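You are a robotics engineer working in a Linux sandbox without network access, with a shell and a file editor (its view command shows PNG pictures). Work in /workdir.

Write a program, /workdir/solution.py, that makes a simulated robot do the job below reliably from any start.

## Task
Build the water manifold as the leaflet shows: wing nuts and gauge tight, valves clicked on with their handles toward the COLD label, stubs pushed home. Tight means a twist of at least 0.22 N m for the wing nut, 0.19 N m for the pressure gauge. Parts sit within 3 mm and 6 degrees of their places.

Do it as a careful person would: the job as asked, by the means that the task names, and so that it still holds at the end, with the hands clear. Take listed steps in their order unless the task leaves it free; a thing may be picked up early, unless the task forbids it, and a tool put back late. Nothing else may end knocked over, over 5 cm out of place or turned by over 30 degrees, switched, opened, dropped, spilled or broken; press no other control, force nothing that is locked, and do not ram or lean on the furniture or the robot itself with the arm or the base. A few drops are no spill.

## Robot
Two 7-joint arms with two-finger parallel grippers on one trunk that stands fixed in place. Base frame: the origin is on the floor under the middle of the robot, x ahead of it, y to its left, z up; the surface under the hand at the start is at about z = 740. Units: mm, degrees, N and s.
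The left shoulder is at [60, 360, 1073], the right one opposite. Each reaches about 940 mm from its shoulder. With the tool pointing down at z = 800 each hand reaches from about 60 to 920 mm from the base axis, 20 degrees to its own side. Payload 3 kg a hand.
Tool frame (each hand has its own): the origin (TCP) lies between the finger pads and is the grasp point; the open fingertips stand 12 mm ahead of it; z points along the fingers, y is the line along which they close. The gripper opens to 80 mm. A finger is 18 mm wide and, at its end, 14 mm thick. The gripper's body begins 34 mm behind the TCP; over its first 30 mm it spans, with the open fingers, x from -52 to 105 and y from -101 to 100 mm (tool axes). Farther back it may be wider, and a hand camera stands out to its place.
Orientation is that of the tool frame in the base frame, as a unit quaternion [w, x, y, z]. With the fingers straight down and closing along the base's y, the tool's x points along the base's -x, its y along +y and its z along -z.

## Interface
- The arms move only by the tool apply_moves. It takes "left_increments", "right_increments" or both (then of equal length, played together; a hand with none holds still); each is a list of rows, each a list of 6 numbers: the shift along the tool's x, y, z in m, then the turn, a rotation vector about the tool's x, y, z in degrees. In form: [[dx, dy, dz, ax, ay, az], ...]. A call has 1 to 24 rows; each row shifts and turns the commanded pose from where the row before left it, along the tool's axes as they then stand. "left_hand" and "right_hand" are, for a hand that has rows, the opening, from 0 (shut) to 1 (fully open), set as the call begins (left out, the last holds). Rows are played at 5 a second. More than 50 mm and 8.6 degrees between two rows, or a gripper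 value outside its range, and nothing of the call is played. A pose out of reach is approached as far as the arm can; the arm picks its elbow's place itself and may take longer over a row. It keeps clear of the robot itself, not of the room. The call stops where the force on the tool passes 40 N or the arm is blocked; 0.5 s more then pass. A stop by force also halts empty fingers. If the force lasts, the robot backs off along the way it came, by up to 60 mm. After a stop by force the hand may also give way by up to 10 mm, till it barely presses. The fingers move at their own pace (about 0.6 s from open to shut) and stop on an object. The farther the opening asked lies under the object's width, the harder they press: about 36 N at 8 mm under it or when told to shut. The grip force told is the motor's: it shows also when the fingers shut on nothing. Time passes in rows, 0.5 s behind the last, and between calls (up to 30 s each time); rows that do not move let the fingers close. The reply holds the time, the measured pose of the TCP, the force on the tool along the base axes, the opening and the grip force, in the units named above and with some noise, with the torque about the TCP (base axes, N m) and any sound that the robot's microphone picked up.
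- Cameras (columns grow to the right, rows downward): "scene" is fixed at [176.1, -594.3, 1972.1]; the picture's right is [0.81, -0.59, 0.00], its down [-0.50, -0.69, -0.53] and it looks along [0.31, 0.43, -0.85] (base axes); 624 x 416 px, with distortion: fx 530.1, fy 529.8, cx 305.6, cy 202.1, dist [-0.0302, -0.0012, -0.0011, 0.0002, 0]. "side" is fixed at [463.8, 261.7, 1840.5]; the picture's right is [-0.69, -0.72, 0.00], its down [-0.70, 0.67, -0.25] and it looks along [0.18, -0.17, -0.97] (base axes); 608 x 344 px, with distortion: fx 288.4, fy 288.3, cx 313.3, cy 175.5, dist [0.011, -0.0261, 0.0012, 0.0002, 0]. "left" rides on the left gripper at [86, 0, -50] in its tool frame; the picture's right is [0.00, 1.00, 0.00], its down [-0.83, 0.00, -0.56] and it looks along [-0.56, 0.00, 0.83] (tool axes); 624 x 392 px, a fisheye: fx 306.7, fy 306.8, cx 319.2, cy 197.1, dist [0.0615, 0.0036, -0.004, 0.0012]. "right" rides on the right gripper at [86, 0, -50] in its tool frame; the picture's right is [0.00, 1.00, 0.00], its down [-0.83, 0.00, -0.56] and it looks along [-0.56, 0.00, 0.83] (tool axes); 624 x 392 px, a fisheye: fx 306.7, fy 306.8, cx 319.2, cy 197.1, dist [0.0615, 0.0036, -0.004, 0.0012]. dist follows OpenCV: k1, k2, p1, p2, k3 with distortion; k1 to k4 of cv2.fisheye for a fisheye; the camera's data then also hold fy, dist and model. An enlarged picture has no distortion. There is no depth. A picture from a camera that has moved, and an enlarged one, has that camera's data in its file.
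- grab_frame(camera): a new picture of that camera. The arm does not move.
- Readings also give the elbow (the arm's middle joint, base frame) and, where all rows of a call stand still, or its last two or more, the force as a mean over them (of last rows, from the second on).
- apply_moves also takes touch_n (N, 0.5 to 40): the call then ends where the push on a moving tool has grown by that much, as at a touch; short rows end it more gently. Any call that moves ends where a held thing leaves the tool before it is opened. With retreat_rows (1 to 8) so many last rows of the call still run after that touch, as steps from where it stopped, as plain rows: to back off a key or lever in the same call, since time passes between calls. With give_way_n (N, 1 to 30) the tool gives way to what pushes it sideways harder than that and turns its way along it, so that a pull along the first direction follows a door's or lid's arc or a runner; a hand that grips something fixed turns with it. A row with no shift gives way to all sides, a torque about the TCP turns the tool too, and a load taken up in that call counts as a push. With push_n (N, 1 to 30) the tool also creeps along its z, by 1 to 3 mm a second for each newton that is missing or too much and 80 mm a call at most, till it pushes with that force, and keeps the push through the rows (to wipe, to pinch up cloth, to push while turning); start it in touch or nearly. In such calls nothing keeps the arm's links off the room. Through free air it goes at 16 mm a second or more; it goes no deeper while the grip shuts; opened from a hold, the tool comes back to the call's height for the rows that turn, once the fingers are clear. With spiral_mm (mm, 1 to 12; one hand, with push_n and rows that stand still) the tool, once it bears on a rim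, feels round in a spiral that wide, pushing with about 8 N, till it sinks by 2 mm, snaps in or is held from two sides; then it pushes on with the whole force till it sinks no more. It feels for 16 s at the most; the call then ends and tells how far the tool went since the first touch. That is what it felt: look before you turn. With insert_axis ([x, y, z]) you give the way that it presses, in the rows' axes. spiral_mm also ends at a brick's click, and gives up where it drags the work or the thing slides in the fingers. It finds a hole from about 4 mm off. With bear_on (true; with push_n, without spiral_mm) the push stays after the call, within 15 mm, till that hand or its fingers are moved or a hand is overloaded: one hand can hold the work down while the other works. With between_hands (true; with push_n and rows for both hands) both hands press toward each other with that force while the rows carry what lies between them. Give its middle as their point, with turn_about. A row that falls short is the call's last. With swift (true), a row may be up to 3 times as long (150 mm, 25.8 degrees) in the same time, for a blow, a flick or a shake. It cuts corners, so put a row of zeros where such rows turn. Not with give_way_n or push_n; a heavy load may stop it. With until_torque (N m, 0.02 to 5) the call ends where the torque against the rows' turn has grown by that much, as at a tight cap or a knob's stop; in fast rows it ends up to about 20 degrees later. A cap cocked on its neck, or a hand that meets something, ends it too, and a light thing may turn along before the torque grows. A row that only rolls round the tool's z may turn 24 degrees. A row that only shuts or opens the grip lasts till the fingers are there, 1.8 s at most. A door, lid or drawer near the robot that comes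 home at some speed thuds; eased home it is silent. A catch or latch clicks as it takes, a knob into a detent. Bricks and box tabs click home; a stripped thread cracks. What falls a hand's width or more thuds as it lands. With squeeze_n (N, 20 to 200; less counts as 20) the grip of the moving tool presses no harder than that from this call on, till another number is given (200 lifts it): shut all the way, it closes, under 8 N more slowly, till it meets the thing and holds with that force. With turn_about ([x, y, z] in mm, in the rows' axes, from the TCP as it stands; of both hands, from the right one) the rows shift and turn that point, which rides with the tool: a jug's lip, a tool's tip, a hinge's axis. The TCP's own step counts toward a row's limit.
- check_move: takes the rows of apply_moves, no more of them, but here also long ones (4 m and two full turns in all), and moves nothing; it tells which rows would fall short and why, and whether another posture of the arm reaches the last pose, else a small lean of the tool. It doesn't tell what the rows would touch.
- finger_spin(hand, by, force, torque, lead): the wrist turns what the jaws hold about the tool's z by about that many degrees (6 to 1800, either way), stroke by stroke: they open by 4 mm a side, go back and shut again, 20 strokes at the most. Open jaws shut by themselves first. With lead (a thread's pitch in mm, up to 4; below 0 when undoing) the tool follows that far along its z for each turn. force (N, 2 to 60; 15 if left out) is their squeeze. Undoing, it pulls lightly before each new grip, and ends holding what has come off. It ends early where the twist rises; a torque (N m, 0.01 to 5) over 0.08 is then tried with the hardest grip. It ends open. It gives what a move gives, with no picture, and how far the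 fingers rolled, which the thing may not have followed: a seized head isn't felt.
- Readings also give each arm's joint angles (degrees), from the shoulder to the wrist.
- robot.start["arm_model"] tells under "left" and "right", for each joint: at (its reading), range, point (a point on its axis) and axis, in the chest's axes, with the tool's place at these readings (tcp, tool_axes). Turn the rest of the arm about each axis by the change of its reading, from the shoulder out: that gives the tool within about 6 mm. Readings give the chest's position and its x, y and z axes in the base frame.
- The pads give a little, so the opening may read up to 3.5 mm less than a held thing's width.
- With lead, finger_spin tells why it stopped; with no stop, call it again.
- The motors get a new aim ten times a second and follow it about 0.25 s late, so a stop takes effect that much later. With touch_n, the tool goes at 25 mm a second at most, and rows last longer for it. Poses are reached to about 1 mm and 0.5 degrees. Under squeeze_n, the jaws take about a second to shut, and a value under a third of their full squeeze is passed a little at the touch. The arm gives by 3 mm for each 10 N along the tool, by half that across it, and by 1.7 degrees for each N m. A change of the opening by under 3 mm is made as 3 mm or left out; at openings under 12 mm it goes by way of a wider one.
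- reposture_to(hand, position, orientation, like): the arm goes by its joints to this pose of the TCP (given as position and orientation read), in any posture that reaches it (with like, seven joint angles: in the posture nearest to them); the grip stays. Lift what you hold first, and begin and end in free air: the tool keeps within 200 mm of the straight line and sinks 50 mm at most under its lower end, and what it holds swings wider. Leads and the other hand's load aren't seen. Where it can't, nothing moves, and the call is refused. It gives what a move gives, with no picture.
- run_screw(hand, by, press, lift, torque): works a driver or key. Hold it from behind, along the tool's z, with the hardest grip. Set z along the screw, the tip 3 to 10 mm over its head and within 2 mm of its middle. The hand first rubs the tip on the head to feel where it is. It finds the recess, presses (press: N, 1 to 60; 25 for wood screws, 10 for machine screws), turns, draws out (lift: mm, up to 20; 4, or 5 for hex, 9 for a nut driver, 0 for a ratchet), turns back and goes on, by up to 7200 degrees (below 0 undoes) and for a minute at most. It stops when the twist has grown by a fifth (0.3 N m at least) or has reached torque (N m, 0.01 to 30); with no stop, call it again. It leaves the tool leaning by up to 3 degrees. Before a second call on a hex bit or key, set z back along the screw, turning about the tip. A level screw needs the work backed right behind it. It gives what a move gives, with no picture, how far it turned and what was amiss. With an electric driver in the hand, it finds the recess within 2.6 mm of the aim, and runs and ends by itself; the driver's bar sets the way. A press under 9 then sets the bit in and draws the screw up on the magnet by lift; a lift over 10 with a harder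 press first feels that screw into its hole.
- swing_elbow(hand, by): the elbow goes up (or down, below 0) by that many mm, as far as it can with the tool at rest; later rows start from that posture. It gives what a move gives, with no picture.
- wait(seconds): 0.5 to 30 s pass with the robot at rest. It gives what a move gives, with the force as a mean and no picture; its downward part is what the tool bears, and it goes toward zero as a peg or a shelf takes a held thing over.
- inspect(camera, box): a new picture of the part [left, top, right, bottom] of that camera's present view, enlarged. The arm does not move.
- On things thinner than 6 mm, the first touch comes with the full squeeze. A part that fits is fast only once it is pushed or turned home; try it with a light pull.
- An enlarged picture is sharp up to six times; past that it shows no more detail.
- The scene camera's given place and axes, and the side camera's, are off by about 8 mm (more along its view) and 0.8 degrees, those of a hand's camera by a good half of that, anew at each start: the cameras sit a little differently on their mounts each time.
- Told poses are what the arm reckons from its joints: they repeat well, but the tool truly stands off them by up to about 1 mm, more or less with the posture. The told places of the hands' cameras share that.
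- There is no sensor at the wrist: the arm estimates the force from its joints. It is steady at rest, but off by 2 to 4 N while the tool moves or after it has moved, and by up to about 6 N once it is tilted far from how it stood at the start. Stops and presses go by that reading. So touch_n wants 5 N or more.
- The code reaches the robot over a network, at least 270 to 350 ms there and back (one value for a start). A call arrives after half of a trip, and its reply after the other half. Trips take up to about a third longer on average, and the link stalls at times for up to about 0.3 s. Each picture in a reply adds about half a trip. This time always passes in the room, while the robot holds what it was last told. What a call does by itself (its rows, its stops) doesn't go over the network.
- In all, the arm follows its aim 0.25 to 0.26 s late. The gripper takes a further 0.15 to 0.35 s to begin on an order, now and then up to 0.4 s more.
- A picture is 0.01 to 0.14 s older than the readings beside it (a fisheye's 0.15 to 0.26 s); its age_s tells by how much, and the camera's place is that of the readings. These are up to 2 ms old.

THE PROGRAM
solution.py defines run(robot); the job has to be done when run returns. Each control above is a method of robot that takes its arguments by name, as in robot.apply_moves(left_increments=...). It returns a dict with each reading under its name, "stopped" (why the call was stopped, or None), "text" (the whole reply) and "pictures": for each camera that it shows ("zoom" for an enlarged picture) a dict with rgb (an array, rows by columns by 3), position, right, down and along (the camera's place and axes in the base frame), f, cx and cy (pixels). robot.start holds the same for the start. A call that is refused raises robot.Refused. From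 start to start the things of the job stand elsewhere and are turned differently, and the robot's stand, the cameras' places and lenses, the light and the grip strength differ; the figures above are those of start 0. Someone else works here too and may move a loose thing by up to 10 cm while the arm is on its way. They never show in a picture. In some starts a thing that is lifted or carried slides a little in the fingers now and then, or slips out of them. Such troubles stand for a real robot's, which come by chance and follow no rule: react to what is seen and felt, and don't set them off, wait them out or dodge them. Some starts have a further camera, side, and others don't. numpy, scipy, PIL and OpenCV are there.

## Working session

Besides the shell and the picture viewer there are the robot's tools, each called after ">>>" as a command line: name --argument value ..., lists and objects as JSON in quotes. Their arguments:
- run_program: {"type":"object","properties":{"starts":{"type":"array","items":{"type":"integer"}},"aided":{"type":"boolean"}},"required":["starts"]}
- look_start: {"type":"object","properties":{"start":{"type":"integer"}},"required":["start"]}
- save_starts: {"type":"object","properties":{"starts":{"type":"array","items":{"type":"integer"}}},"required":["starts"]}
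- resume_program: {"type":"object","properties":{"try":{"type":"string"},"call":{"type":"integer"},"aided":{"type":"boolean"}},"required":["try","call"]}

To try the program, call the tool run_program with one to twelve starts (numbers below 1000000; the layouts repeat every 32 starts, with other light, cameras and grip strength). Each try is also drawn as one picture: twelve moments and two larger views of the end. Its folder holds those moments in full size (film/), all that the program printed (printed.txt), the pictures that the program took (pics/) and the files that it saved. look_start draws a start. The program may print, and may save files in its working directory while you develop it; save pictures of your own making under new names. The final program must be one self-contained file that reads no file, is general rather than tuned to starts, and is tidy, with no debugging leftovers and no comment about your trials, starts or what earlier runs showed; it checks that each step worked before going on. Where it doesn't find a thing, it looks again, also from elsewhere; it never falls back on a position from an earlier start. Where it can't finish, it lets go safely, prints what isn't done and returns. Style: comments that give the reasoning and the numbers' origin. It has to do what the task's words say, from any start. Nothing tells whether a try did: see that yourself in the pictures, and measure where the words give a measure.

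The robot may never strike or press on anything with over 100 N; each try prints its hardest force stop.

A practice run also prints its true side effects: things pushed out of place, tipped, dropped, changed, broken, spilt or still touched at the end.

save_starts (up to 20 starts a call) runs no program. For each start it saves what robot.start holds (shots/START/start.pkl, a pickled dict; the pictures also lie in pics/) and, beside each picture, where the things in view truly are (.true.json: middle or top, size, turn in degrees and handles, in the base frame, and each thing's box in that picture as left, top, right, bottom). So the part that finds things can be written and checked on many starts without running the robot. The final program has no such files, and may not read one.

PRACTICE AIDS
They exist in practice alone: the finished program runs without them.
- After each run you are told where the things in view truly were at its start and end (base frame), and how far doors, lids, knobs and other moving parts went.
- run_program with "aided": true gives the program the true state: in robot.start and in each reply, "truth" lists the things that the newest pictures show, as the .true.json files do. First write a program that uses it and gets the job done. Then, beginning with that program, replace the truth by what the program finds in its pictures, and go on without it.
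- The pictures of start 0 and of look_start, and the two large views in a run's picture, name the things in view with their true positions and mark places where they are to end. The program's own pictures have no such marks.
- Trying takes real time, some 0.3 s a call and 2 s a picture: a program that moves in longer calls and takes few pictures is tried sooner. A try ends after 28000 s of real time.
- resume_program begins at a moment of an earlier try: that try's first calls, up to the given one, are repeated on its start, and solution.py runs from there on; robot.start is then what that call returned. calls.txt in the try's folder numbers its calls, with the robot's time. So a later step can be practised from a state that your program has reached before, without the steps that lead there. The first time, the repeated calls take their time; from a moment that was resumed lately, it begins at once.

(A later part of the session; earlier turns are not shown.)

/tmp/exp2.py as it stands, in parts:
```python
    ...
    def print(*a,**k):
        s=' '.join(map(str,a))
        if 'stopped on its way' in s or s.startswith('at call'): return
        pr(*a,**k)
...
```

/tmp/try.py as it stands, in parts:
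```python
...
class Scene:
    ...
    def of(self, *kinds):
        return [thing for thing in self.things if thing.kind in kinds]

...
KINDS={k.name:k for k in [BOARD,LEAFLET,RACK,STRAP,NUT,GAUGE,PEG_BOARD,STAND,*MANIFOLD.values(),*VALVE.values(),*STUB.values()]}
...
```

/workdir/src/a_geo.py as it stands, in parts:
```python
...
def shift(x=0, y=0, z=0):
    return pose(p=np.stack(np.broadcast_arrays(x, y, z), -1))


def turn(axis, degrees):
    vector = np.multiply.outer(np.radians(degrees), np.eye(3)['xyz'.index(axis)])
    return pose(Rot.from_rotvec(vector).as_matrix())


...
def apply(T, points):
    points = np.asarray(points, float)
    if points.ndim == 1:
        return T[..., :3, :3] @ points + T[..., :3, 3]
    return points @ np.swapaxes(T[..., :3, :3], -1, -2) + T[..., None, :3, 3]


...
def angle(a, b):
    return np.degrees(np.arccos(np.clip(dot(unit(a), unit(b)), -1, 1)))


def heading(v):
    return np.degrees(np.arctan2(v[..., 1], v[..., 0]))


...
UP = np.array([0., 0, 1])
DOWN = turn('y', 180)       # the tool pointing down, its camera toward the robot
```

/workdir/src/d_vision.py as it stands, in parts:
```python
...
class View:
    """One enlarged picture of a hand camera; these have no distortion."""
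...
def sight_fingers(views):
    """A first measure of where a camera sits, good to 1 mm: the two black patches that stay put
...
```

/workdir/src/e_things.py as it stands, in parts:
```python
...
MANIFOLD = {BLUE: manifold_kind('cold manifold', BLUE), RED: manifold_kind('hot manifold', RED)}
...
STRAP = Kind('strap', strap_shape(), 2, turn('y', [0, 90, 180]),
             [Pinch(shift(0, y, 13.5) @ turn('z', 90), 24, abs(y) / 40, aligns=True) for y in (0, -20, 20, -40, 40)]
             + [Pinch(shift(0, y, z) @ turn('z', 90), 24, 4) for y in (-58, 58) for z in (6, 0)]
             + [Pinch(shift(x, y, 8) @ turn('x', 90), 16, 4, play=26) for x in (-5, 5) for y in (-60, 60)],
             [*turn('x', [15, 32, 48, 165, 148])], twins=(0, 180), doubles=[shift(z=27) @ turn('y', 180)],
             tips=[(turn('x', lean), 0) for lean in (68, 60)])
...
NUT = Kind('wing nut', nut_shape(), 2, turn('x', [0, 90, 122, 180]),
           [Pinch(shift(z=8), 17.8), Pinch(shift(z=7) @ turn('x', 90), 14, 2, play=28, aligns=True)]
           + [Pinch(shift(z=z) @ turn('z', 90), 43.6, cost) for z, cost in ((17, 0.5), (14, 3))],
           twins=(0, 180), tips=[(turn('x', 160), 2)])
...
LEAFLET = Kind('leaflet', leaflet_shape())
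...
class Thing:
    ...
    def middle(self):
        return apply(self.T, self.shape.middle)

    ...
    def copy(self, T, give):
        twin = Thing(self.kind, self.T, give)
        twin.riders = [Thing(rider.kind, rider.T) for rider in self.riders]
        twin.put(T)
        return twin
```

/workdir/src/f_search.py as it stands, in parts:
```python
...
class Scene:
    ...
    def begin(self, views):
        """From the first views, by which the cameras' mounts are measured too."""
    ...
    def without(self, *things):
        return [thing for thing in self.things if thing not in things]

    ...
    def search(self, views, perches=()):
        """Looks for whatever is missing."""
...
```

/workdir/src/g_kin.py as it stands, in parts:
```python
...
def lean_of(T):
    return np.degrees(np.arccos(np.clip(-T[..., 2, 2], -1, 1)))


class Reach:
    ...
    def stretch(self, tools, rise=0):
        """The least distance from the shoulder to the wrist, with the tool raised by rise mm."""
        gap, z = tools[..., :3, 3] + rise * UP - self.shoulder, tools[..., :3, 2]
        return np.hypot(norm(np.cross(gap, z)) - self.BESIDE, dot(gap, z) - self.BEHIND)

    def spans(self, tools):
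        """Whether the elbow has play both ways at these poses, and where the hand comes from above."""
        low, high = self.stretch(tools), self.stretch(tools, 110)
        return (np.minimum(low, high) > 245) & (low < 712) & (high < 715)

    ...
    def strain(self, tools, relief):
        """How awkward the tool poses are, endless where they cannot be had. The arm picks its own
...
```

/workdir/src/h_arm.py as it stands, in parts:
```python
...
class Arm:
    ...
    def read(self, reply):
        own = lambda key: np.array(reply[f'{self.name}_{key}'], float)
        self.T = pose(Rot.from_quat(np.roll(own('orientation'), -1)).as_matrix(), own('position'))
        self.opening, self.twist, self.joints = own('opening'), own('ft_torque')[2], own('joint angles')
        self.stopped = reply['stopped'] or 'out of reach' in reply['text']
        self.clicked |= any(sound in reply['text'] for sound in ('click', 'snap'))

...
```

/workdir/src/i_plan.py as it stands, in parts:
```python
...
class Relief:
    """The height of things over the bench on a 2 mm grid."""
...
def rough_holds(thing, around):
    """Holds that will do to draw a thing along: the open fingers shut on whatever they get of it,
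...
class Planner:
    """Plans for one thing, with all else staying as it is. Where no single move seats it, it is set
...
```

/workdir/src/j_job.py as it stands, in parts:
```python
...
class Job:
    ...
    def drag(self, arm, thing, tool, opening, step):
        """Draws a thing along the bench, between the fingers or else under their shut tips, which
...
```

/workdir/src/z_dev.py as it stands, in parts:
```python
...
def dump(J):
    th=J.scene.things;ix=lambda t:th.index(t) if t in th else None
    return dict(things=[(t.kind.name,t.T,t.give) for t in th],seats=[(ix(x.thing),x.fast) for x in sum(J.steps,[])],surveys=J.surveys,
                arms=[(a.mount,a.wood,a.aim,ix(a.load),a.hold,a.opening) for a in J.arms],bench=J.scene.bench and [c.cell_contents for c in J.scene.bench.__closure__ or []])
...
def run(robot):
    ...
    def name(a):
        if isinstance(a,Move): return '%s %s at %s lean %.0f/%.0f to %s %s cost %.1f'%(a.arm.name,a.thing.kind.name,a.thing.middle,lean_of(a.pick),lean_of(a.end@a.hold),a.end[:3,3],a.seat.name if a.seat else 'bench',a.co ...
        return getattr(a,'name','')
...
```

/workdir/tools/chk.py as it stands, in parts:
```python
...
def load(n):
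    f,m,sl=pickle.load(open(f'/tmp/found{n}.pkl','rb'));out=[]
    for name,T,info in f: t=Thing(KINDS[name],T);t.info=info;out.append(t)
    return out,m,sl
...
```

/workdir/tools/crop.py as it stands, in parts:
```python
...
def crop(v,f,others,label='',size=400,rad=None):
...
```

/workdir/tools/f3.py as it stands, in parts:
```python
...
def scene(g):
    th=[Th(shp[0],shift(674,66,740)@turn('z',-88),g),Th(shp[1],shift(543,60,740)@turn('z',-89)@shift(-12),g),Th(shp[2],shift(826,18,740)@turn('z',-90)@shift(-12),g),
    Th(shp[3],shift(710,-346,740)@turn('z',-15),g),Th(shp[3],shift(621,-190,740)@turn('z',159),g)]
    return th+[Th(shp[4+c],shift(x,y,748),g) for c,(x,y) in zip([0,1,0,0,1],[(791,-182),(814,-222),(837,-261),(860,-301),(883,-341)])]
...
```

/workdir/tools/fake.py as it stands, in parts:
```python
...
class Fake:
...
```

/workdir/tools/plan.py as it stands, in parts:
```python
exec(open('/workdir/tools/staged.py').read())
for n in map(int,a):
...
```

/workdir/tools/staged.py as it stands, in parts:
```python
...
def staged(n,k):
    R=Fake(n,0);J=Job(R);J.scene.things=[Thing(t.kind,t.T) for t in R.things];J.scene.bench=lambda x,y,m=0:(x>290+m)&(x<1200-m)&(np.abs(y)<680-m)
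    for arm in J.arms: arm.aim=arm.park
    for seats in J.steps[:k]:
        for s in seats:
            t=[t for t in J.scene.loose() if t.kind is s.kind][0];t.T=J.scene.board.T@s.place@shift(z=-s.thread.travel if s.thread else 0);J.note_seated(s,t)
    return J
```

View /workdir/v/a.png

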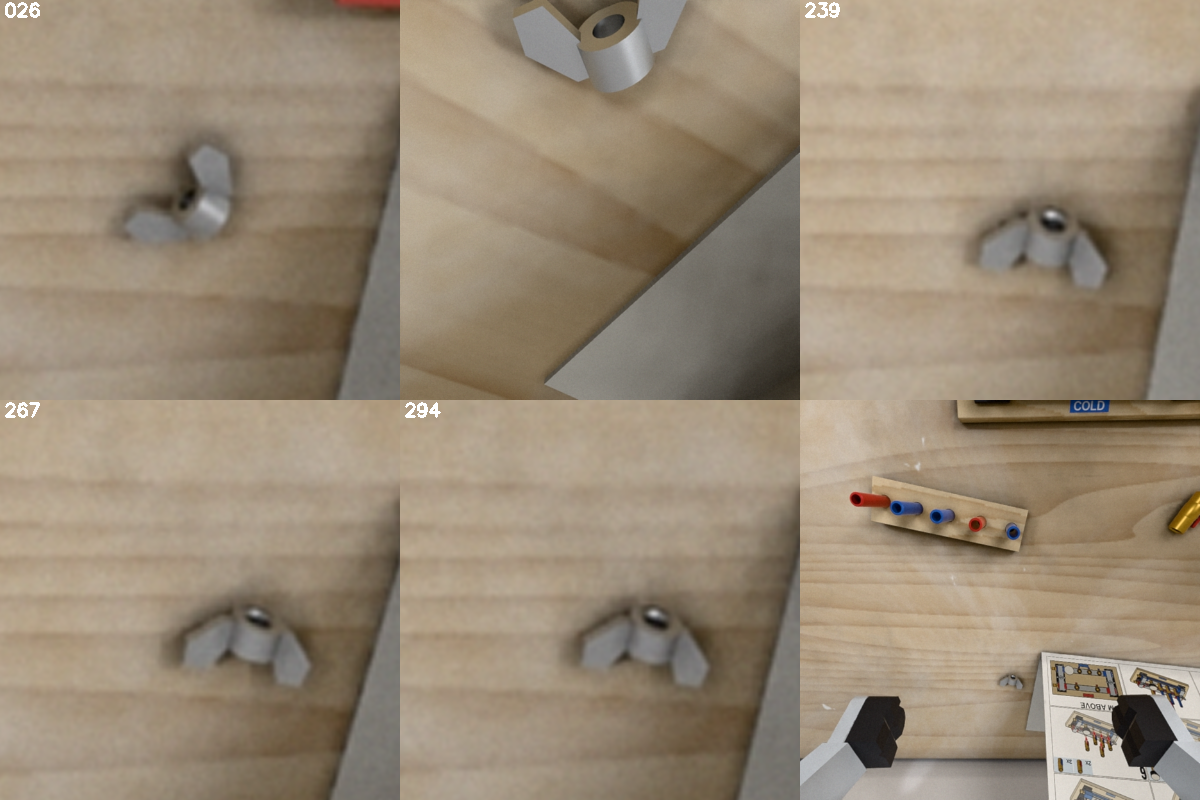

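```bash
cd /workdir && cat tools/staged.py | head -30; sed -n 1,30p tools/fake.py | cut -c1-200; cat > /tmp/s232.py <<'EOF'
import sys;ARGS=sys.argv[1:];sys.argv=sys.argv[:1]
exec(open('/workdir/tools/staged.py').read())
d='/workdir/runs/040_start232/pics/'
fs=sorted(glob.glob(d+'*_zoom.json'),key=lambda f:int(f.split('/')[-1].split('_')[0]))
def vw(f,arm):
    p=json.load(open(f));p['rgb']=cv2.imread(f[:-4]+'png')[...,::-1].copy();return View(p,arm)
J=Job(Fake(8,0));L,R_=J.arms
V=[vw(f,L) for f in fs[:5]];sight_fingers(V);W=[vw(f,R_) for f in fs[5:10]];sight_fingers(W)
J.scene.begin(V+W)
pickle.dump(([(t.kind.name,t.T) for t in J.scene.things],[a.mount for a in J.arms],[a.wood for a in J.arms]),open('/tmp/s232a.pkl','wb'))
for t in J.scene.things: print(t.kind.name,t.middle.round(1),round(angle(t.T[:3,2],UP)))
k=[f.split('/')[-1][:3] for f in fs].index('223')
V=[vw(f,L) for f in fs[k:k+5]]+[vw(f,R_) for f in fs[k+5:k+10]]
J.scene.things=J.scene.without(*J.scene.of(*MANIFOLD.values(),STRAP,NUT));J.scene.search(V,np.array([900,-100,750.]))
pickle.dump([(t.kind.name,t.T) for t in J.scene.things],open('/tmp/s232b.pkl','wb'))
for t in J.scene.things: print(' ',t.kind.name,t.middle.round(1),round(angle(t.T[:3,2],UP)))
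EOF
python3 /tmp/s232.py
```

```text
import sys;a=sys.argv[1:];sys.argv=sys.argv[:1]
exec(open('/workdir/tools/fake.py').read())
def staged(n,k):
    R=Fake(n,0);J=Job(R);J.scene.things=[Thing(t.kind,t.T) for t in R.things];J.scene.bench=lambda x,y,m=0:(x>290+m)&(x<1200-m)&(np.abs(y)<680-m)
    for arm in J.arms: arm.aim=arm.park
    for seats in J.steps[:k]:
        for s in seats:
            t=[t for t in J.scene.loose() if t.kind is s.kind][0];t.T=J.scene.board.T@s.place@shift(z=-s.thread.travel if s.thread else 0);J.note_seated(s,t)
    return J
# offline fake robot: kinematic, crude contact, ray-cast pictures.  env: TROUBLE=seed, SURVEY=1, VERB=1, STEPS=a:b
__name__='x';exec(open('/workdir/tools/chk.py').read())
import traceback
exec(open('/workdir/tools/dls.py').read())
RGB=np.array([[205,178,138],[175,135,35],[195,42,40],[36,80,172],[30,30,32],[142,141,138],[0,0,0],[105,100,92]],np.float32)
LIGHT=unit(np.array([.3,.2,1.]))
_pl={}
def planes_of(h):
    if id(h) not in _pl: _pl[id(h)]=(h,np.unique(h.equations.round(5),axis=0))
    return _pl[id(h)][1]
FH={}
def render(cam,f,cen,things,tool,opening,rng):
    N=624;u=(np.arange(N)[:,None]-cen)/f;D=(np.stack(np.broadcast_arrays(u[None,:,0],u[:,1:],1.),-1)@cam[:3,:3].T).astype(np.float32);o=cam[:3,3]
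    Z=np.where(D[...,2]<0,(TABLE-o[2])/np.minimum(D[...,2],-1e-6),1e6).astype(np.float32);P=o+D*Z[...,None]
    on=(P[...,0]>290)&(P[...,0]<1200)&(np.abs(P[...,1])<680)
    im=np.where(on[...,None],RGB[0]*(1+.02*np.sin(P[...,1:2]/3+np.sin(P[...,:1]/40))),np.float32([150,148,145])).astype(np.float32)
    items=[(t.T,h,c) for t in things for h,(_,c) in zip(t.shape.hulls,t.shape.pieces)]
    k=round(float(opening),1)
    if k not in FH: FH[k]=[ConvexHull(c) for c in finger_corners(k)]
    items+=[(tool,h,BLACK if i%2==0 else GREY) for i,h in enumerate(FH[k])]
    ci=inv(cam)
    for T,h,c in items:
        L=apply(ci@T,h.points)
        if L[:,2].max()<5: continue
        if L[:,2].min()<5: a,b=np.zeros(2,int),np.full(2,N)
        else:
            uv=f*L[:,:2]/L[:,2:]+cen;a=np.clip(uv.min(0),0,N).astype(int);b=np.clip(uv.max(0)+2,0,N).astype(int)
        if (b<=a).any(): continue
        pl=(planes_of(h)@inv(T));s=(slice(a[1],b[1]),slice(a[0],b[0]));d=D[s].reshape(-1,3)
        r=d@pl[:,:3].T.astype(np.float32);h0=(pl[:,:3]@o+pl[:,3]).astype(np.float32);r[np.abs(r)<1e-7]=1e-7;t=-h0/r
cold manifold [728.9  11.5 761.4] 0
hot manifold [807.3  52.3 761.3] 0
board [409.5   0.6 775.4] 0
leaflet [975.5 151.7 895.9] 0
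peg board [444.8 327.3 750.1] 0
gauge stand [667.6 253.9 749.8] 0
red stub [ 625.1 -143.4  793.2] 0
blue stub [ 615.4 -188.5  793.3] 0
blue stub [634.8 -98.4 793.4] 0
red stub [ 596.1 -278.5  793.4] 0
blue stub [ 605.7 -233.5  793.4] 0
strap [ 453.1 -328.2  747.9] 0
blue valve [690.3 432.9 751.5] 92
red valve [618.1 169.2 751. ] 92
gauge [686.3 275.9 776.4] 0
blue valve [380.1 237.6 756.7] 103
strap [ 729.6 -370.8  748.3] 0
red valve [468.1 448.  758.2] 75
blue valve [374.7 424.4 756. ] 77
wing nut [ 821.8 -266.5  748.8] 90
wing nut [ 900.3 -116.6  748.9] 90
rack [ 615.5 -188.4  753. ] 0
  board [409.5   0.6 775.4] 0
  leaflet [975.5 151.7 895.9] 0
  peg board [444.8 327.3 750.1] 0
  gauge stand [667.6 253.9 749.8] 0
  red stub [ 625.1 -143.4  793.2] 0
  blue stub [ 615.4 -188.5  793.3] 0
  blue stub [634.8 -98.4 793.4] 0
  red stub [ 596.1 -278.5  793.4] 0
  blue stub [ 605.7 -233.5  793.4] 0
  blue valve [690.3 432.9 751.5] 92
  red valve [618.1 169.2 751. ] 92
  gauge [686.3 275.9 776.4] 0
  blue valve [380.1 237.6 756.7] 103
  red valve [468.1 448.  758.2] 75
  blue valve [374.7 424.4 756. ] 77
  hot manifold [367.8  11.6 785.6] 7
  cold manifold [452.9  12.  785.8] 1
  strap [409.7 121.3 789.4] 3
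  strap [ 411.2 -120.7  800.4] 179
  wing nut [919.9 -94.9 749. ] 90
  rack [ 615.4 -188.4  753. ] 0
```

>>> save_starts --starts '[232]'

```text
shots/232: start.pkl, pics/000_scene.true.json, pics/000_right.true.json, pics/000_left.true.json, pics/000_side.true.json
```

```bash
cd /workdir && cat > /tmp/p232.py <<'EOF'
import sys;ARGS=sys.argv[1:];sys.argv=sys.argv[:1]
exec(open('/workdir/tools/staged.py').read())
np.set_printoptions(precision=1,suppress=True,linewidth=200)
def scene(which):
    J=staged(8,2);th=pickle.load(open('/tmp/s232a.pkl','rb'))[0] if which=='a' else pickle.load(open('/tmp/s232b.pkl','rb'))
    J.scene.things=J.scene.without(*J.scene.of(NUT,LEAFLET))+[Thing(KINDS[n],T) for n,T in th if n=='leaflet' or n=='wing nut' and T[0,3]>870]
    return J,J.scene.of(NUT)[0]
if 1:
  for w in 'ab':
    J,t=scene(w);P=Planner(J.scene,J.arms,t,J.steps[2][1]);print(w,t.middle,'nut x',t.T[:3,0],'z',t.T[:3,2])
    lf=J.scene.of(LEAFLET)[0];print('leaflet foot',apply(lf.T,[[-100,-214,0],[96,-214,0],[-100,214,0]]))
    h=rough_holds(t,P.around);arm=J.arms[1];rel=Relief([t],P.around)
    print('rough',len(h),'spans',arm.reach.spans(h.picks).sum(),'finite',np.isfinite(arm.reach.strain(h.picks,rel)).sum())
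    k=np.isfinite(arm.reach.strain(h.picks,Relief([])));print('without relief',k.sum())
    for arm,hs in P.rough:
        for i in range(min(len(hs),8)): print(arm.name,'o',hs.openings[i],'lean %.0f'%lean_of(hs.picks[i]),'y',heading(hs.picks[i][:3,1]).round(),hs.picks[i][:3,3]-t.middle,'c %.1f'%hs.costs[i])
    r=P.drag();print('drag',r and (r[3],lean_of(r[2]).round(),heading(r[2][:3,1]).round(),r[2][:3,3]-t.middle,r[4][:3,3]))
    # reach map
    for lean in range(20,70,5):
        tools=shift(*t.middle+[0,0,8])@turn('z',range(0,360,5))@turn('y',lean)@DOWN
        a=J.arms[1].reach
        sp=a.spans(tools);s0=np.isfinite(a.strain(tools,Relief([])));s1=np.isfinite(a.strain(tools,rel))
        print(lean,'spans',sp.sum(),'strain',s0.sum(),s1.sum(),'min stretch %.0f %.0f'%(a.stretch(tools).min(),a.stretch(tools,110).min()),heading(tools[s1][:,:3,2]).round())
EOF
python3 /tmp/p232.py
```

```text
a [ 900.3 -116.6  748.9] nut x [ 0.8 -0.6 -0. ] z [-0.6 -0.8 -0. ]
leaflet foot [[ 851.8  -48.7  741.2]
 [1046.4  -72.4  740.5]
 [ 903.5  376.2  741.4]]
rough 311 spans 24 finite 2
without relief 4
right o 70 lean 30 y 120.0 [-10.5  -6.1   8.5] c 7.3
right o 0 lean 40 y 120.0 [-0.7 -0.4 24.1] c 11.9
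drag (np.int64(70), np.float64(30.0), np.float64(120.0), array([-10.5,  -6.1,   8.5]), array([-56.4,  20.5,   0. ]))
20 spans 0 strain 0 0 min stretch 737 723 []
25 spans 0 strain 0 0 min stretch 727 710 []
30 spans 0 strain 0 0 min stretch 718 699 []
35 spans 0 strain 0 0 min stretch 712 690 []
40 spans 9 strain 4 0 min stretch 708 683 []
45 spans 12 strain 3 0 min stretch 706 677 []
50 spans 13 strain 0 0 min stretch 705 675 []
55 spans 14 strain 0 0 min stretch 705 674 []
60 spans 13 strain 0 0 min stretch 705 674 []
65 spans 11 strain 0 0 min stretch 705 674 []
b [919.9 -94.9 749. ] nut x [0.2 1.  0. ] z [ 1.  -0.2  0. ]
leaflet foot [[ 851.8  -48.7  741.2]
 [1046.4  -72.4  740.5]
 [ 903.5  376.2  741.4]]
rough 73 spans 0 finite 0
without relief 0
drag None
20 spans 0 strain 0 0 min stretch 762 748 []
25 spans 0 strain 0 0 min stretch 751 735 []
30 spans 0 strain 0 0 min stretch 743 724 []
35 spans 0 strain 0 0 min stretch 736 715 []
40 spans 0 strain 0 0 min stretch 732 707 []
45 spans 0 strain 0 0 min stretch 729 702 []
50 spans 0 strain 0 0 min stretch 729 699 []
55 spans 0 strain 0 0 min stretch 729 698 []
60 spans 0 strain 0 0 min stretch 729 698 []
65 spans 0 strain 0 0 min stretch 729 698 []
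```

```bash
cd /workdir && for r in 032_start72 031_start72 035_start132 035_start135 036_start45 036_start51 036_start54; do echo "=== $r"; grep -A14 "== drag" runs/$r/log.txt | grep -v "   fit" | sed -E 's/(right|left) joints allow a turn about the tool.s z of: \[[^]]*\]//' | grep -v "pic \|see_loose" | awk '/== survey/{skip=1} /== drag/{skip=0} !skip' | cut -c1-250 | head -12; done; python3 - <<'EOF'
import pickle,numpy as np
s=pickle.load(open('/workdir/shots/232/start.pkl','rb'));print(s['chest position'],s['chest axes'],s['arm_model']['right']['range'])
EOF
```

```text
=== 032_start72
== drag @163 t 380 right    
#164 cpu 1.1 t 385.4 r n15 d501 a80 {'hand': 1.0} p [ 888.7 -123.1  830.7] F [-0.3 -1.7 -0.1] Mz 0.12 o 80.0 q [10, 67, 10, 58, 1, 26, -19] 
#166 cpu 0.1 t 391.1 r n10 d74 a0 {'touch_n': 5, 'hand': 0.88} p [ 887.2 -123.7  758.8] F [-0.4 -1.5 -0.8] Mz 0.19 o 70.0 q [10, 78, 10, 49, 0, 25, -20] 
#167 cpu 0.0 t 392.9 r n1 d0 a0 {'hand': 0.0} p [ 887.4 -123.8  758.7] F [ 0.4 -0.9 -0.5] Mz 0.06 o 11.1 q [10, 78, 10, 50, 0, 24, -21] 
#168 cpu 0.0 t 396.1 r n12 d60 a0 {'touch_n': 10} p [ 831.8 -103.3  758.8] F [ 1.3 -0.8 -2.2] Mz 0.05 o 11.1 q [12, 65, 9, 74, 1, 11, -18] 
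#169 cpu 0.0 t 398.2 r n1 d0 a0 {'hand': 0.88} p [ 831.1 -103.5  758.2] F [ 0.6 -0.9 -1.6] Mz 0.00 o 70.1 q [12, 65, 9, 74, 1, 11, -18] 
=== 031_start72
== drag @188 t 455 right   
#189 cpu 1.0 t 460.4 r n15 d492 a96 {'hand': 1.0} p [ 886.5 -125.7  830.5] F [ 0.5 -1.6 -1.2] Mz 0.11 o 80.0 q [8, 69, 14, 54, -8, 34, -14] 
#191 cpu 0.1 t 466.2 r n10 d70 a0 {'touch_n': 5, 'hand': 0.0} p [ 887.8 -123.7  764.5] F [-1.  -0.8  1.2] Mz 0.12 o 0.0 q [9, 80, 14, 42, -8, 34, -16] 
#192 cpu 0.0 t 468.1 r n5 d30 a0 {'push_n': 5, 'insert_axis': [0.42, 0.0, 0.91]} p [ 859.4 -114.5  754.7] F [ 1.6 -2.4  0.8] Mz 0.01 o 0.0 q [9, 72, 13, 59, -9, 25, -13] 
#193 cpu 0.0 t 469.9 r n5 d75 a0  p [ 859.4 -114.3  828.5] F [-0.6 -1.8 -1.1] Mz 0.07 o 0.0 q [8, 62, 13, 66, -8, 28, -12] 
#194 cpu 0.0 t 471.5 r n1 d0 a0 {'hand': 1.0} p [ 859.2 -114.2  828.2] F [ 0.2 -0.7 -0.8] Mz 0.02 o 80.0 q [8, 62, 13, 66, -8, 28, -12] 
!! SETBACK the wing nut is not where it was
--
== drag @221 t 515 right   
#222 cpu 12.0 t 531.5 r n16 d514 a90 {'hand': 1.0} p [ 886.4 -121.2  907.6] F [ 0.2 -0.2 -2.2] Mz -0.01 o 80.0 q [20, 60, -6, 58, 7, 38, -1] 
#224 cpu 0.1 t 540.5 r n11 d147 a0 {'touch_n': 5, 'hand': 0.0} p [ 886.6 -120.2  764.7] F [-0.7 -2.1  1.8] Mz 0.19 o 0.0 q [19, 79, -5, 44, 6, 32, -1] 
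#225 cpu 0.0 t 542.4 r n5 d30 a0 {'push_n': 5, 'insert_axis': [0.42, -0.0, 0.91]} p [ 858.6 -110.7  754.7] F [2.5 0.2 0.7] Mz 0.05 o 0.0 q [21, 72, -5, 60, 6, 24, 0] 
=== 035_start132
== drag @522 t 1195 left    
#523 cpu 2.3 t 1201.8 l n15 d485 a38 {'hand': 1.0} p [563.  593.5 831. ] F [-1.9 -3.1  1.5] Mz -0.10 o 80.0 q [-36, 25, 9, 123, 8, 37, -124] 
#525 cpu 0.4 t 1207.9 l n10 d76 a0 {'touch_n': 5, 'hand': 0.88} p [563.7 594.3 756.1] F [-0.1 -2.   2.1] Mz 0.16 o 70.0 q [-35, 36, 9, 120, 8, 30, -124] 
#526 cpu 0.0 t 1210.0 l n1 d0 a0 {'hand': 0.0} p [563.6 594.2 756.1] F [ 0.1 -2.2  2.2] Mz 0.15 o 55.7 q [-35, 36, 9, 120, 8, 30, -124] 
=== 035_start135
== drag @402 t 922 left    
#403 cpu 2.4 t 928.8 l n13 d128 a97 {'hand': 1.0} p [553.5 567.4 829.3] F [1.4 0.8 2.1] Mz -0.14 o 79.9 q [-20, 23, -6, 126, 30, 37, -125] 
#405 cpu 0.3 t 934.8 l n10 d74 a0 {'touch_n': 5, 'hand': 0.88} p [554.1 568.  755.7] F [ 3.2 -0.2 -0.2] Mz -0.04 o 69.9 q [-22, 33, -2, 124, 34, 29, -129] 
#406 cpu 0.0 t 936.7 l n1 d0 a0 {'hand': 0.0} p [554.1 567.9 755.7] F [ 3.3 -0.1 -0.2] Mz -0.02 o 56.2 q [-22, 33, -2, 124, 34, 29, -129] 
--
== drag @474 t 1090 left    
#475 cpu 2.1 t 1096.2 l n13 d346 a93 {'hand': 1.0} p [473.9 465.5 830.3] F [0.7 0.5 1.4] Mz 0.03 o 79.9 q [17, 21, -30, 132, 13, 56, -9] 
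#477 cpu 0.3 t 1101.9 l n10 d66 a0 {'touch_n': 5, 'hand': 0.88} p [476.4 464.9 767.3] F [1.4 0.5 1.5] Mz 0.10 o 69.9 q [15, 31, -27, 130, 20, 50, -13] 
#478 cpu 0.0 t 1104.0 l n1 d0 a0 {'hand': 0.0} p [476.2 464.8 767.1] F [1.4 0.6 1.4] Mz 0.09 o 55.6 q [15, 31, -27, 130, 20, 50, -13] 
--
== drag @527 t 1221 left    
#528 cpu 2.1 t 1227.6 l n16 d507 a39 {'hand': 1.0} p [503.  515.6 830.5] F [1.3 0.4 0.9] Mz 0.11 o 79.9 q [-3, 20, -13, 131, -8, 48, -25] 
=== 036_start45
== drag @562 t 1463 left    
#563 cpu 0.9 t 1470.4 r n24 d624 a170  p [ 419.6 -559.6 1052.3] F [ 1.  -1.6 -2.4] Mz -0.15 o 52.5 q [-22, -22, -6, 145, -3, 58, -26] 
#564 cpu 0.0 t 1471.5 r n1 d0 a0  p [ 419.8 -559.4 1052.2] F [ 1.6 -2.  -2.8] Mz -0.11 o 52.5 q [-22, -22, -6, 145, -3, 58, -26] 
#565 cpu 0.0 t 1472.8 reposture_tor n1 d0 a0 {'position': [420.0, -560.0, 1050.0], 'orientation': [0.0, 0.0, 1.0, 0.0], 'like': [-10, -23, -18, 145, -8, 58, -23]} p [ 420.1 -559.5 1050. ] F [ 1.6 -0.5 -2.7] Mz -0.15 o 52.5 q [-10, -23, -18, 145, -8, 
#566 cpu 0.1 t 1478.6 l n24 d856 a40 {'hand': 1.0} p [ 593.8 -243.7  872.5] F [-0.6  0.8  0.3] Mz -0.25 o 80.0 q [44, 54, 9, 71, -27, 42, 51] 
#567 cpu 0.0 t 1479.6 l n1 d0 a0 {'hand': 1.0} p [ 594.4 -243.6  872.6] F [-0.7  0.7 -0.1] Mz -0.21 o 80.0 q [44, 54, 9, 71, -27, 42, 51] 
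#569 cpu 0.1 t 1487.0 l n11 d117 a0 {'touch_n': 5, 'hand': 0.88} p [ 592.8 -243.6  757.7] F [-1.4 -0.3  0.4] Mz -0.06 o 70.0 q [46, 66, 6, 65, -28, 35, 54] 
#570 cpu 0.0 t 1488.6 l n1 d0 a0 {'hand': 0.0} p [ 592.8 -243.5  757.8] F [-1.4 -0.2  0.3] Mz -0.06 o 16.2 q [46, 66, 6, 65, -28, 35, 54] 
#571 cpu 0.0 t 1491.8 l n12 d60 a0 {'touch_n': 10} p [ 582.4 -184.6  757.8] F [-0.6 -0.3  0.2] Mz -0.20 o 16.2 q [43, 56, 4, 84, -31, 25, 56] 
#572 cpu 0.0 t 1493.5 l n1 d0 a0 {'hand': 0.88} p [ 582.3 -184.8  757.6] F [-0.6 -0.2  0.3] Mz -0.21 o 70.4 q [43, 56, 4, 84, -31, 25, 57] 
=== 036_start51
== drag @220 t 562 left    
#221 cpu 23.1 t 589.4 r n14 d346 a95  p [ 420.1 -557.8 1050.6] F [-0.4  0.4  0.6] Mz -0.06 o 79.6 q [-25, -22, -3, 145, -2, 57, -27] 
#222 cpu 0.0 t 590.8 reposture_tor n1 d0 a0 {'position': [420.0, -560.0, 1050.0], 'orientation': [0.0, 0.0, 1.0, 0.0], 'like': [-10, -23, -18, 145, -8, 58, -23]} p [ 419.8 -559.9 1049.8] F [-0.5  0.8  1. ] Mz -0.05 o 79.6 q [-11, -23, -17, 145, -8, 5
#223 cpu 0.0 t 596.1 l n22 d688 a151 {'hand': 1.0} p [534.6 -68.  829.1] F [-1.6  0.1  1.9] Mz -0.06 o 80.1 q [33, 36, 14, 108, -51, 43, -66] 
#225 cpu 0.2 t 602.8 l n10 d73 a0 {'touch_n': 5, 'hand': 0.0} p [535.7 -67.3 759.8] F [-1.4  0.   1.5] Mz 0.20 o 0.0 q [35, 44, 11, 104, -57, 38, -60]  stopped in row 10 (left hand): the force on the tool changed by as much as was asked; the commande
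#226 cpu 0.0 t 607.0 l n17 d100 a0 {'push_n': 5, 'insert_axis': [-0.42, -0.0, 0.91]} p [459.3  -3.  759.9] F [ 1.5 -1.7  3. ] Mz 0.23 o 0.0 q [36, 33, 8, 124, -65, 32, -48] 
=== 036_start54
== drag @440 t 1163 left    
#441 cpu 16.4 t 1183.6 r n14 d345 a95  p [ 420.  -560.9 1050.4] F [-0.5  1.1 -1.6] Mz -0.12 o 80.0 q [-17, -23, -12, 145, -5, 57, -25] 
#442 cpu 0.1 t 1188.9 l n22 d719 a107 {'hand': 1.0} p [546.3 -96.4 827.3] F [-1.3 -0.1 -2.6] Mz -0.05 o 79.8 q [31, 47, 20, 87, -36, 65, -38] 
#444 cpu 0.2 t 1194.7 l n10 d72 a0 {'touch_n': 5, 'hand': 0.88} p [546.1 -98.6 757.2] F [-1.7  0.9 -0.4] Mz 0.04 o 69.9 q [33, 54, 18, 84, -38, 60, -36] 
#445 cpu 0.0 t 1196.8 l n1 d0 a0 {'hand': 0.0} p [546.1 -98.6 757.2] F [-1.6  0.8 -0.6] Mz 0.05 o 11.3 q [33, 54, 18, 84, -38, 60, -36] 
#446 cpu 0.0 t 1200.3 l n13 d60 a0 {'touch_n': 10} p [ 602.1 -118.8  756.7] F [-0.7 -0.4 -2.3] Mz 0.17 o 11.3 q [35, 65, 17, 64, -36, 68, -43] 
#447 cpu 0.0 t 1202.1 l n1 d0 a0 {'hand': 0.88} p [ 602.2 -118.7  756.8] F [-0.7 -0.5 -2.4] Mz 0.18 o 69.6 q [35, 65, 17, 64, -36, 68, -43] 
[0.1, 0.1, 1073.0] [[1.0, -0.0004, 0.0], [0.0004, 1.0, 0.0], [0.0, 0.0, 1.0]] [[-164.0, 164.0], [-99.0, 99.0], [-164.0, 164.0], [6.0, 174.0], [-164.0, 164.0], [-33.0, 179.0], [-209.0, 119.0]]
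```

```bash
cd /workdir && cmp solution.py old/solution_0650_clean.py && echo same; ls runs | tail -15; ls runs/040_start225 | head -30
```

```text
same
039_start187
039_start188
039_start190
039_start191
039_start213
040_start225
040_start226
040_start227
040_start230
040_start232
040_start233
040_start234
040_start242
040_start244
040_start253
calls.txt
film
film.png
pics
printed.txt
solution.py
```

```bash
cd /workdir && ls runs/040_start225/film; python3 -c "
from PIL import Image
import glob
for f in sorted(glob.glob('runs/040_start225/film/*'))[-4:]:
    print(f, Image.open(f).size)
print(Image.open('runs/040_start225/film.png').size)
"
```

```text
00_0s.png
01_41s.png
02_110s.png
03_164s.png
04_238s.png
05_333s.png
06_520s.png
07_713s.png
08_937s.png
09_1098s.png
10_1285s.png
11_1479s.png
runs/040_start225/film/08_937s.png (640, 400)
runs/040_start225/film/09_1098s.png (640, 400)
runs/040_start225/film/10_1285s.png (640, 400)
runs/040_start225/film/11_1479s.png (640, 400)
(1280, 1000)
```

View /workdir/runs/040_start225/film.png

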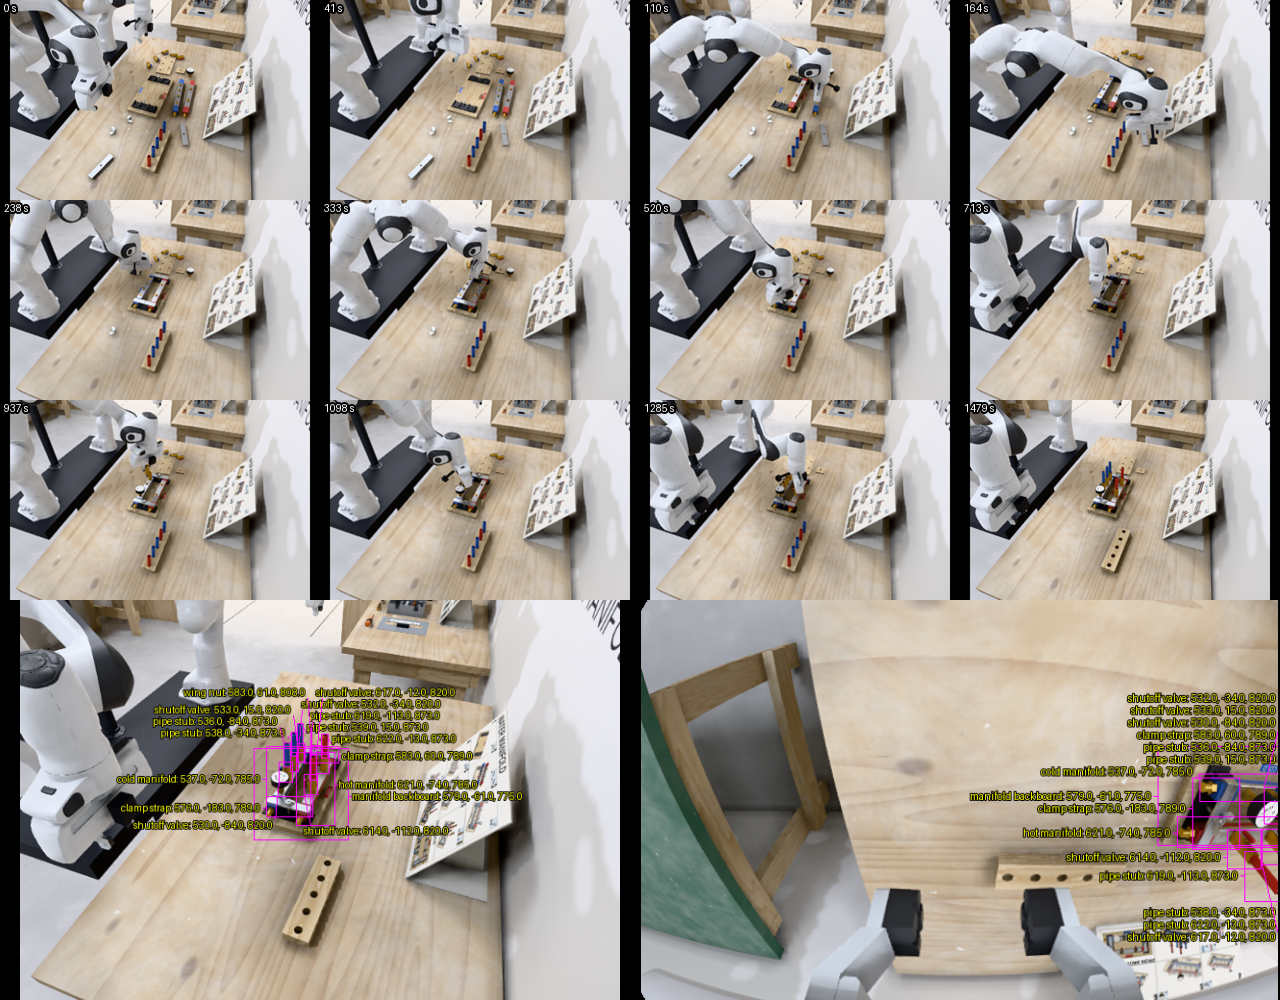

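```bash
cd /workdir && for s in 225 226 227 230 232 233 234 242 244 253; do echo $s $(ls runs/040_start$s/pics | tail -4 | tr '\n' ' '); done; tail -25 runs/040_start226/printed.txt
```

```text
225 681_zoom.json 681_zoom.png 687_zoom.json 687_zoom.png
226 769_zoom.json 769_zoom.png 775_zoom.json 775_zoom.png
227 728_zoom.json 728_zoom.png 734_zoom.json 734_zoom.png
230 625_zoom.json 625_zoom.png 632_zoom.json 632_zoom.png
232 456_zoom.json 456_zoom.png 459_zoom.json 459_zoom.png
233 622_zoom.json 622_zoom.png 628_zoom.json 628_zoom.png
234 730_zoom.json 730_zoom.png 736_zoom.json 736_zoom.png
242 707_zoom.json 707_zoom.png 714_zoom.json 714_zoom.png
244 878_zoom.json 878_zoom.png 884_zoom.json 884_zoom.png
253 592_zoom.json 592_zoom.png 599_zoom.json 599_zoom.png
Setback: the left hand was stopped on its way
Setback: the left hand was stopped on its way
```

```bash
cd /workdir && python3 -c "
from PIL import Image, ImageDraw
import glob
ss=[225,226,227,230,232,233,234,242,244,253]
W=Image.new('RGB',(5*400,2*400))
for i,s in enumerate(ss):
    f=sorted(glob.glob(f'runs/040_start{s}/film/*'))[-1]
    im=Image.open(f).convert('RGB')
    im=im.crop((170,50,470,350)).resize((400,400),Image.LANCZOS)
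    ImageDraw.Draw(im).text((4,4),str(s),fill=(255,255,0))
    W.paste(im,((i%5)*400,(i//5)*400))
W.save('/tmp/ends040.png')
"
```

```text
(no output)
```

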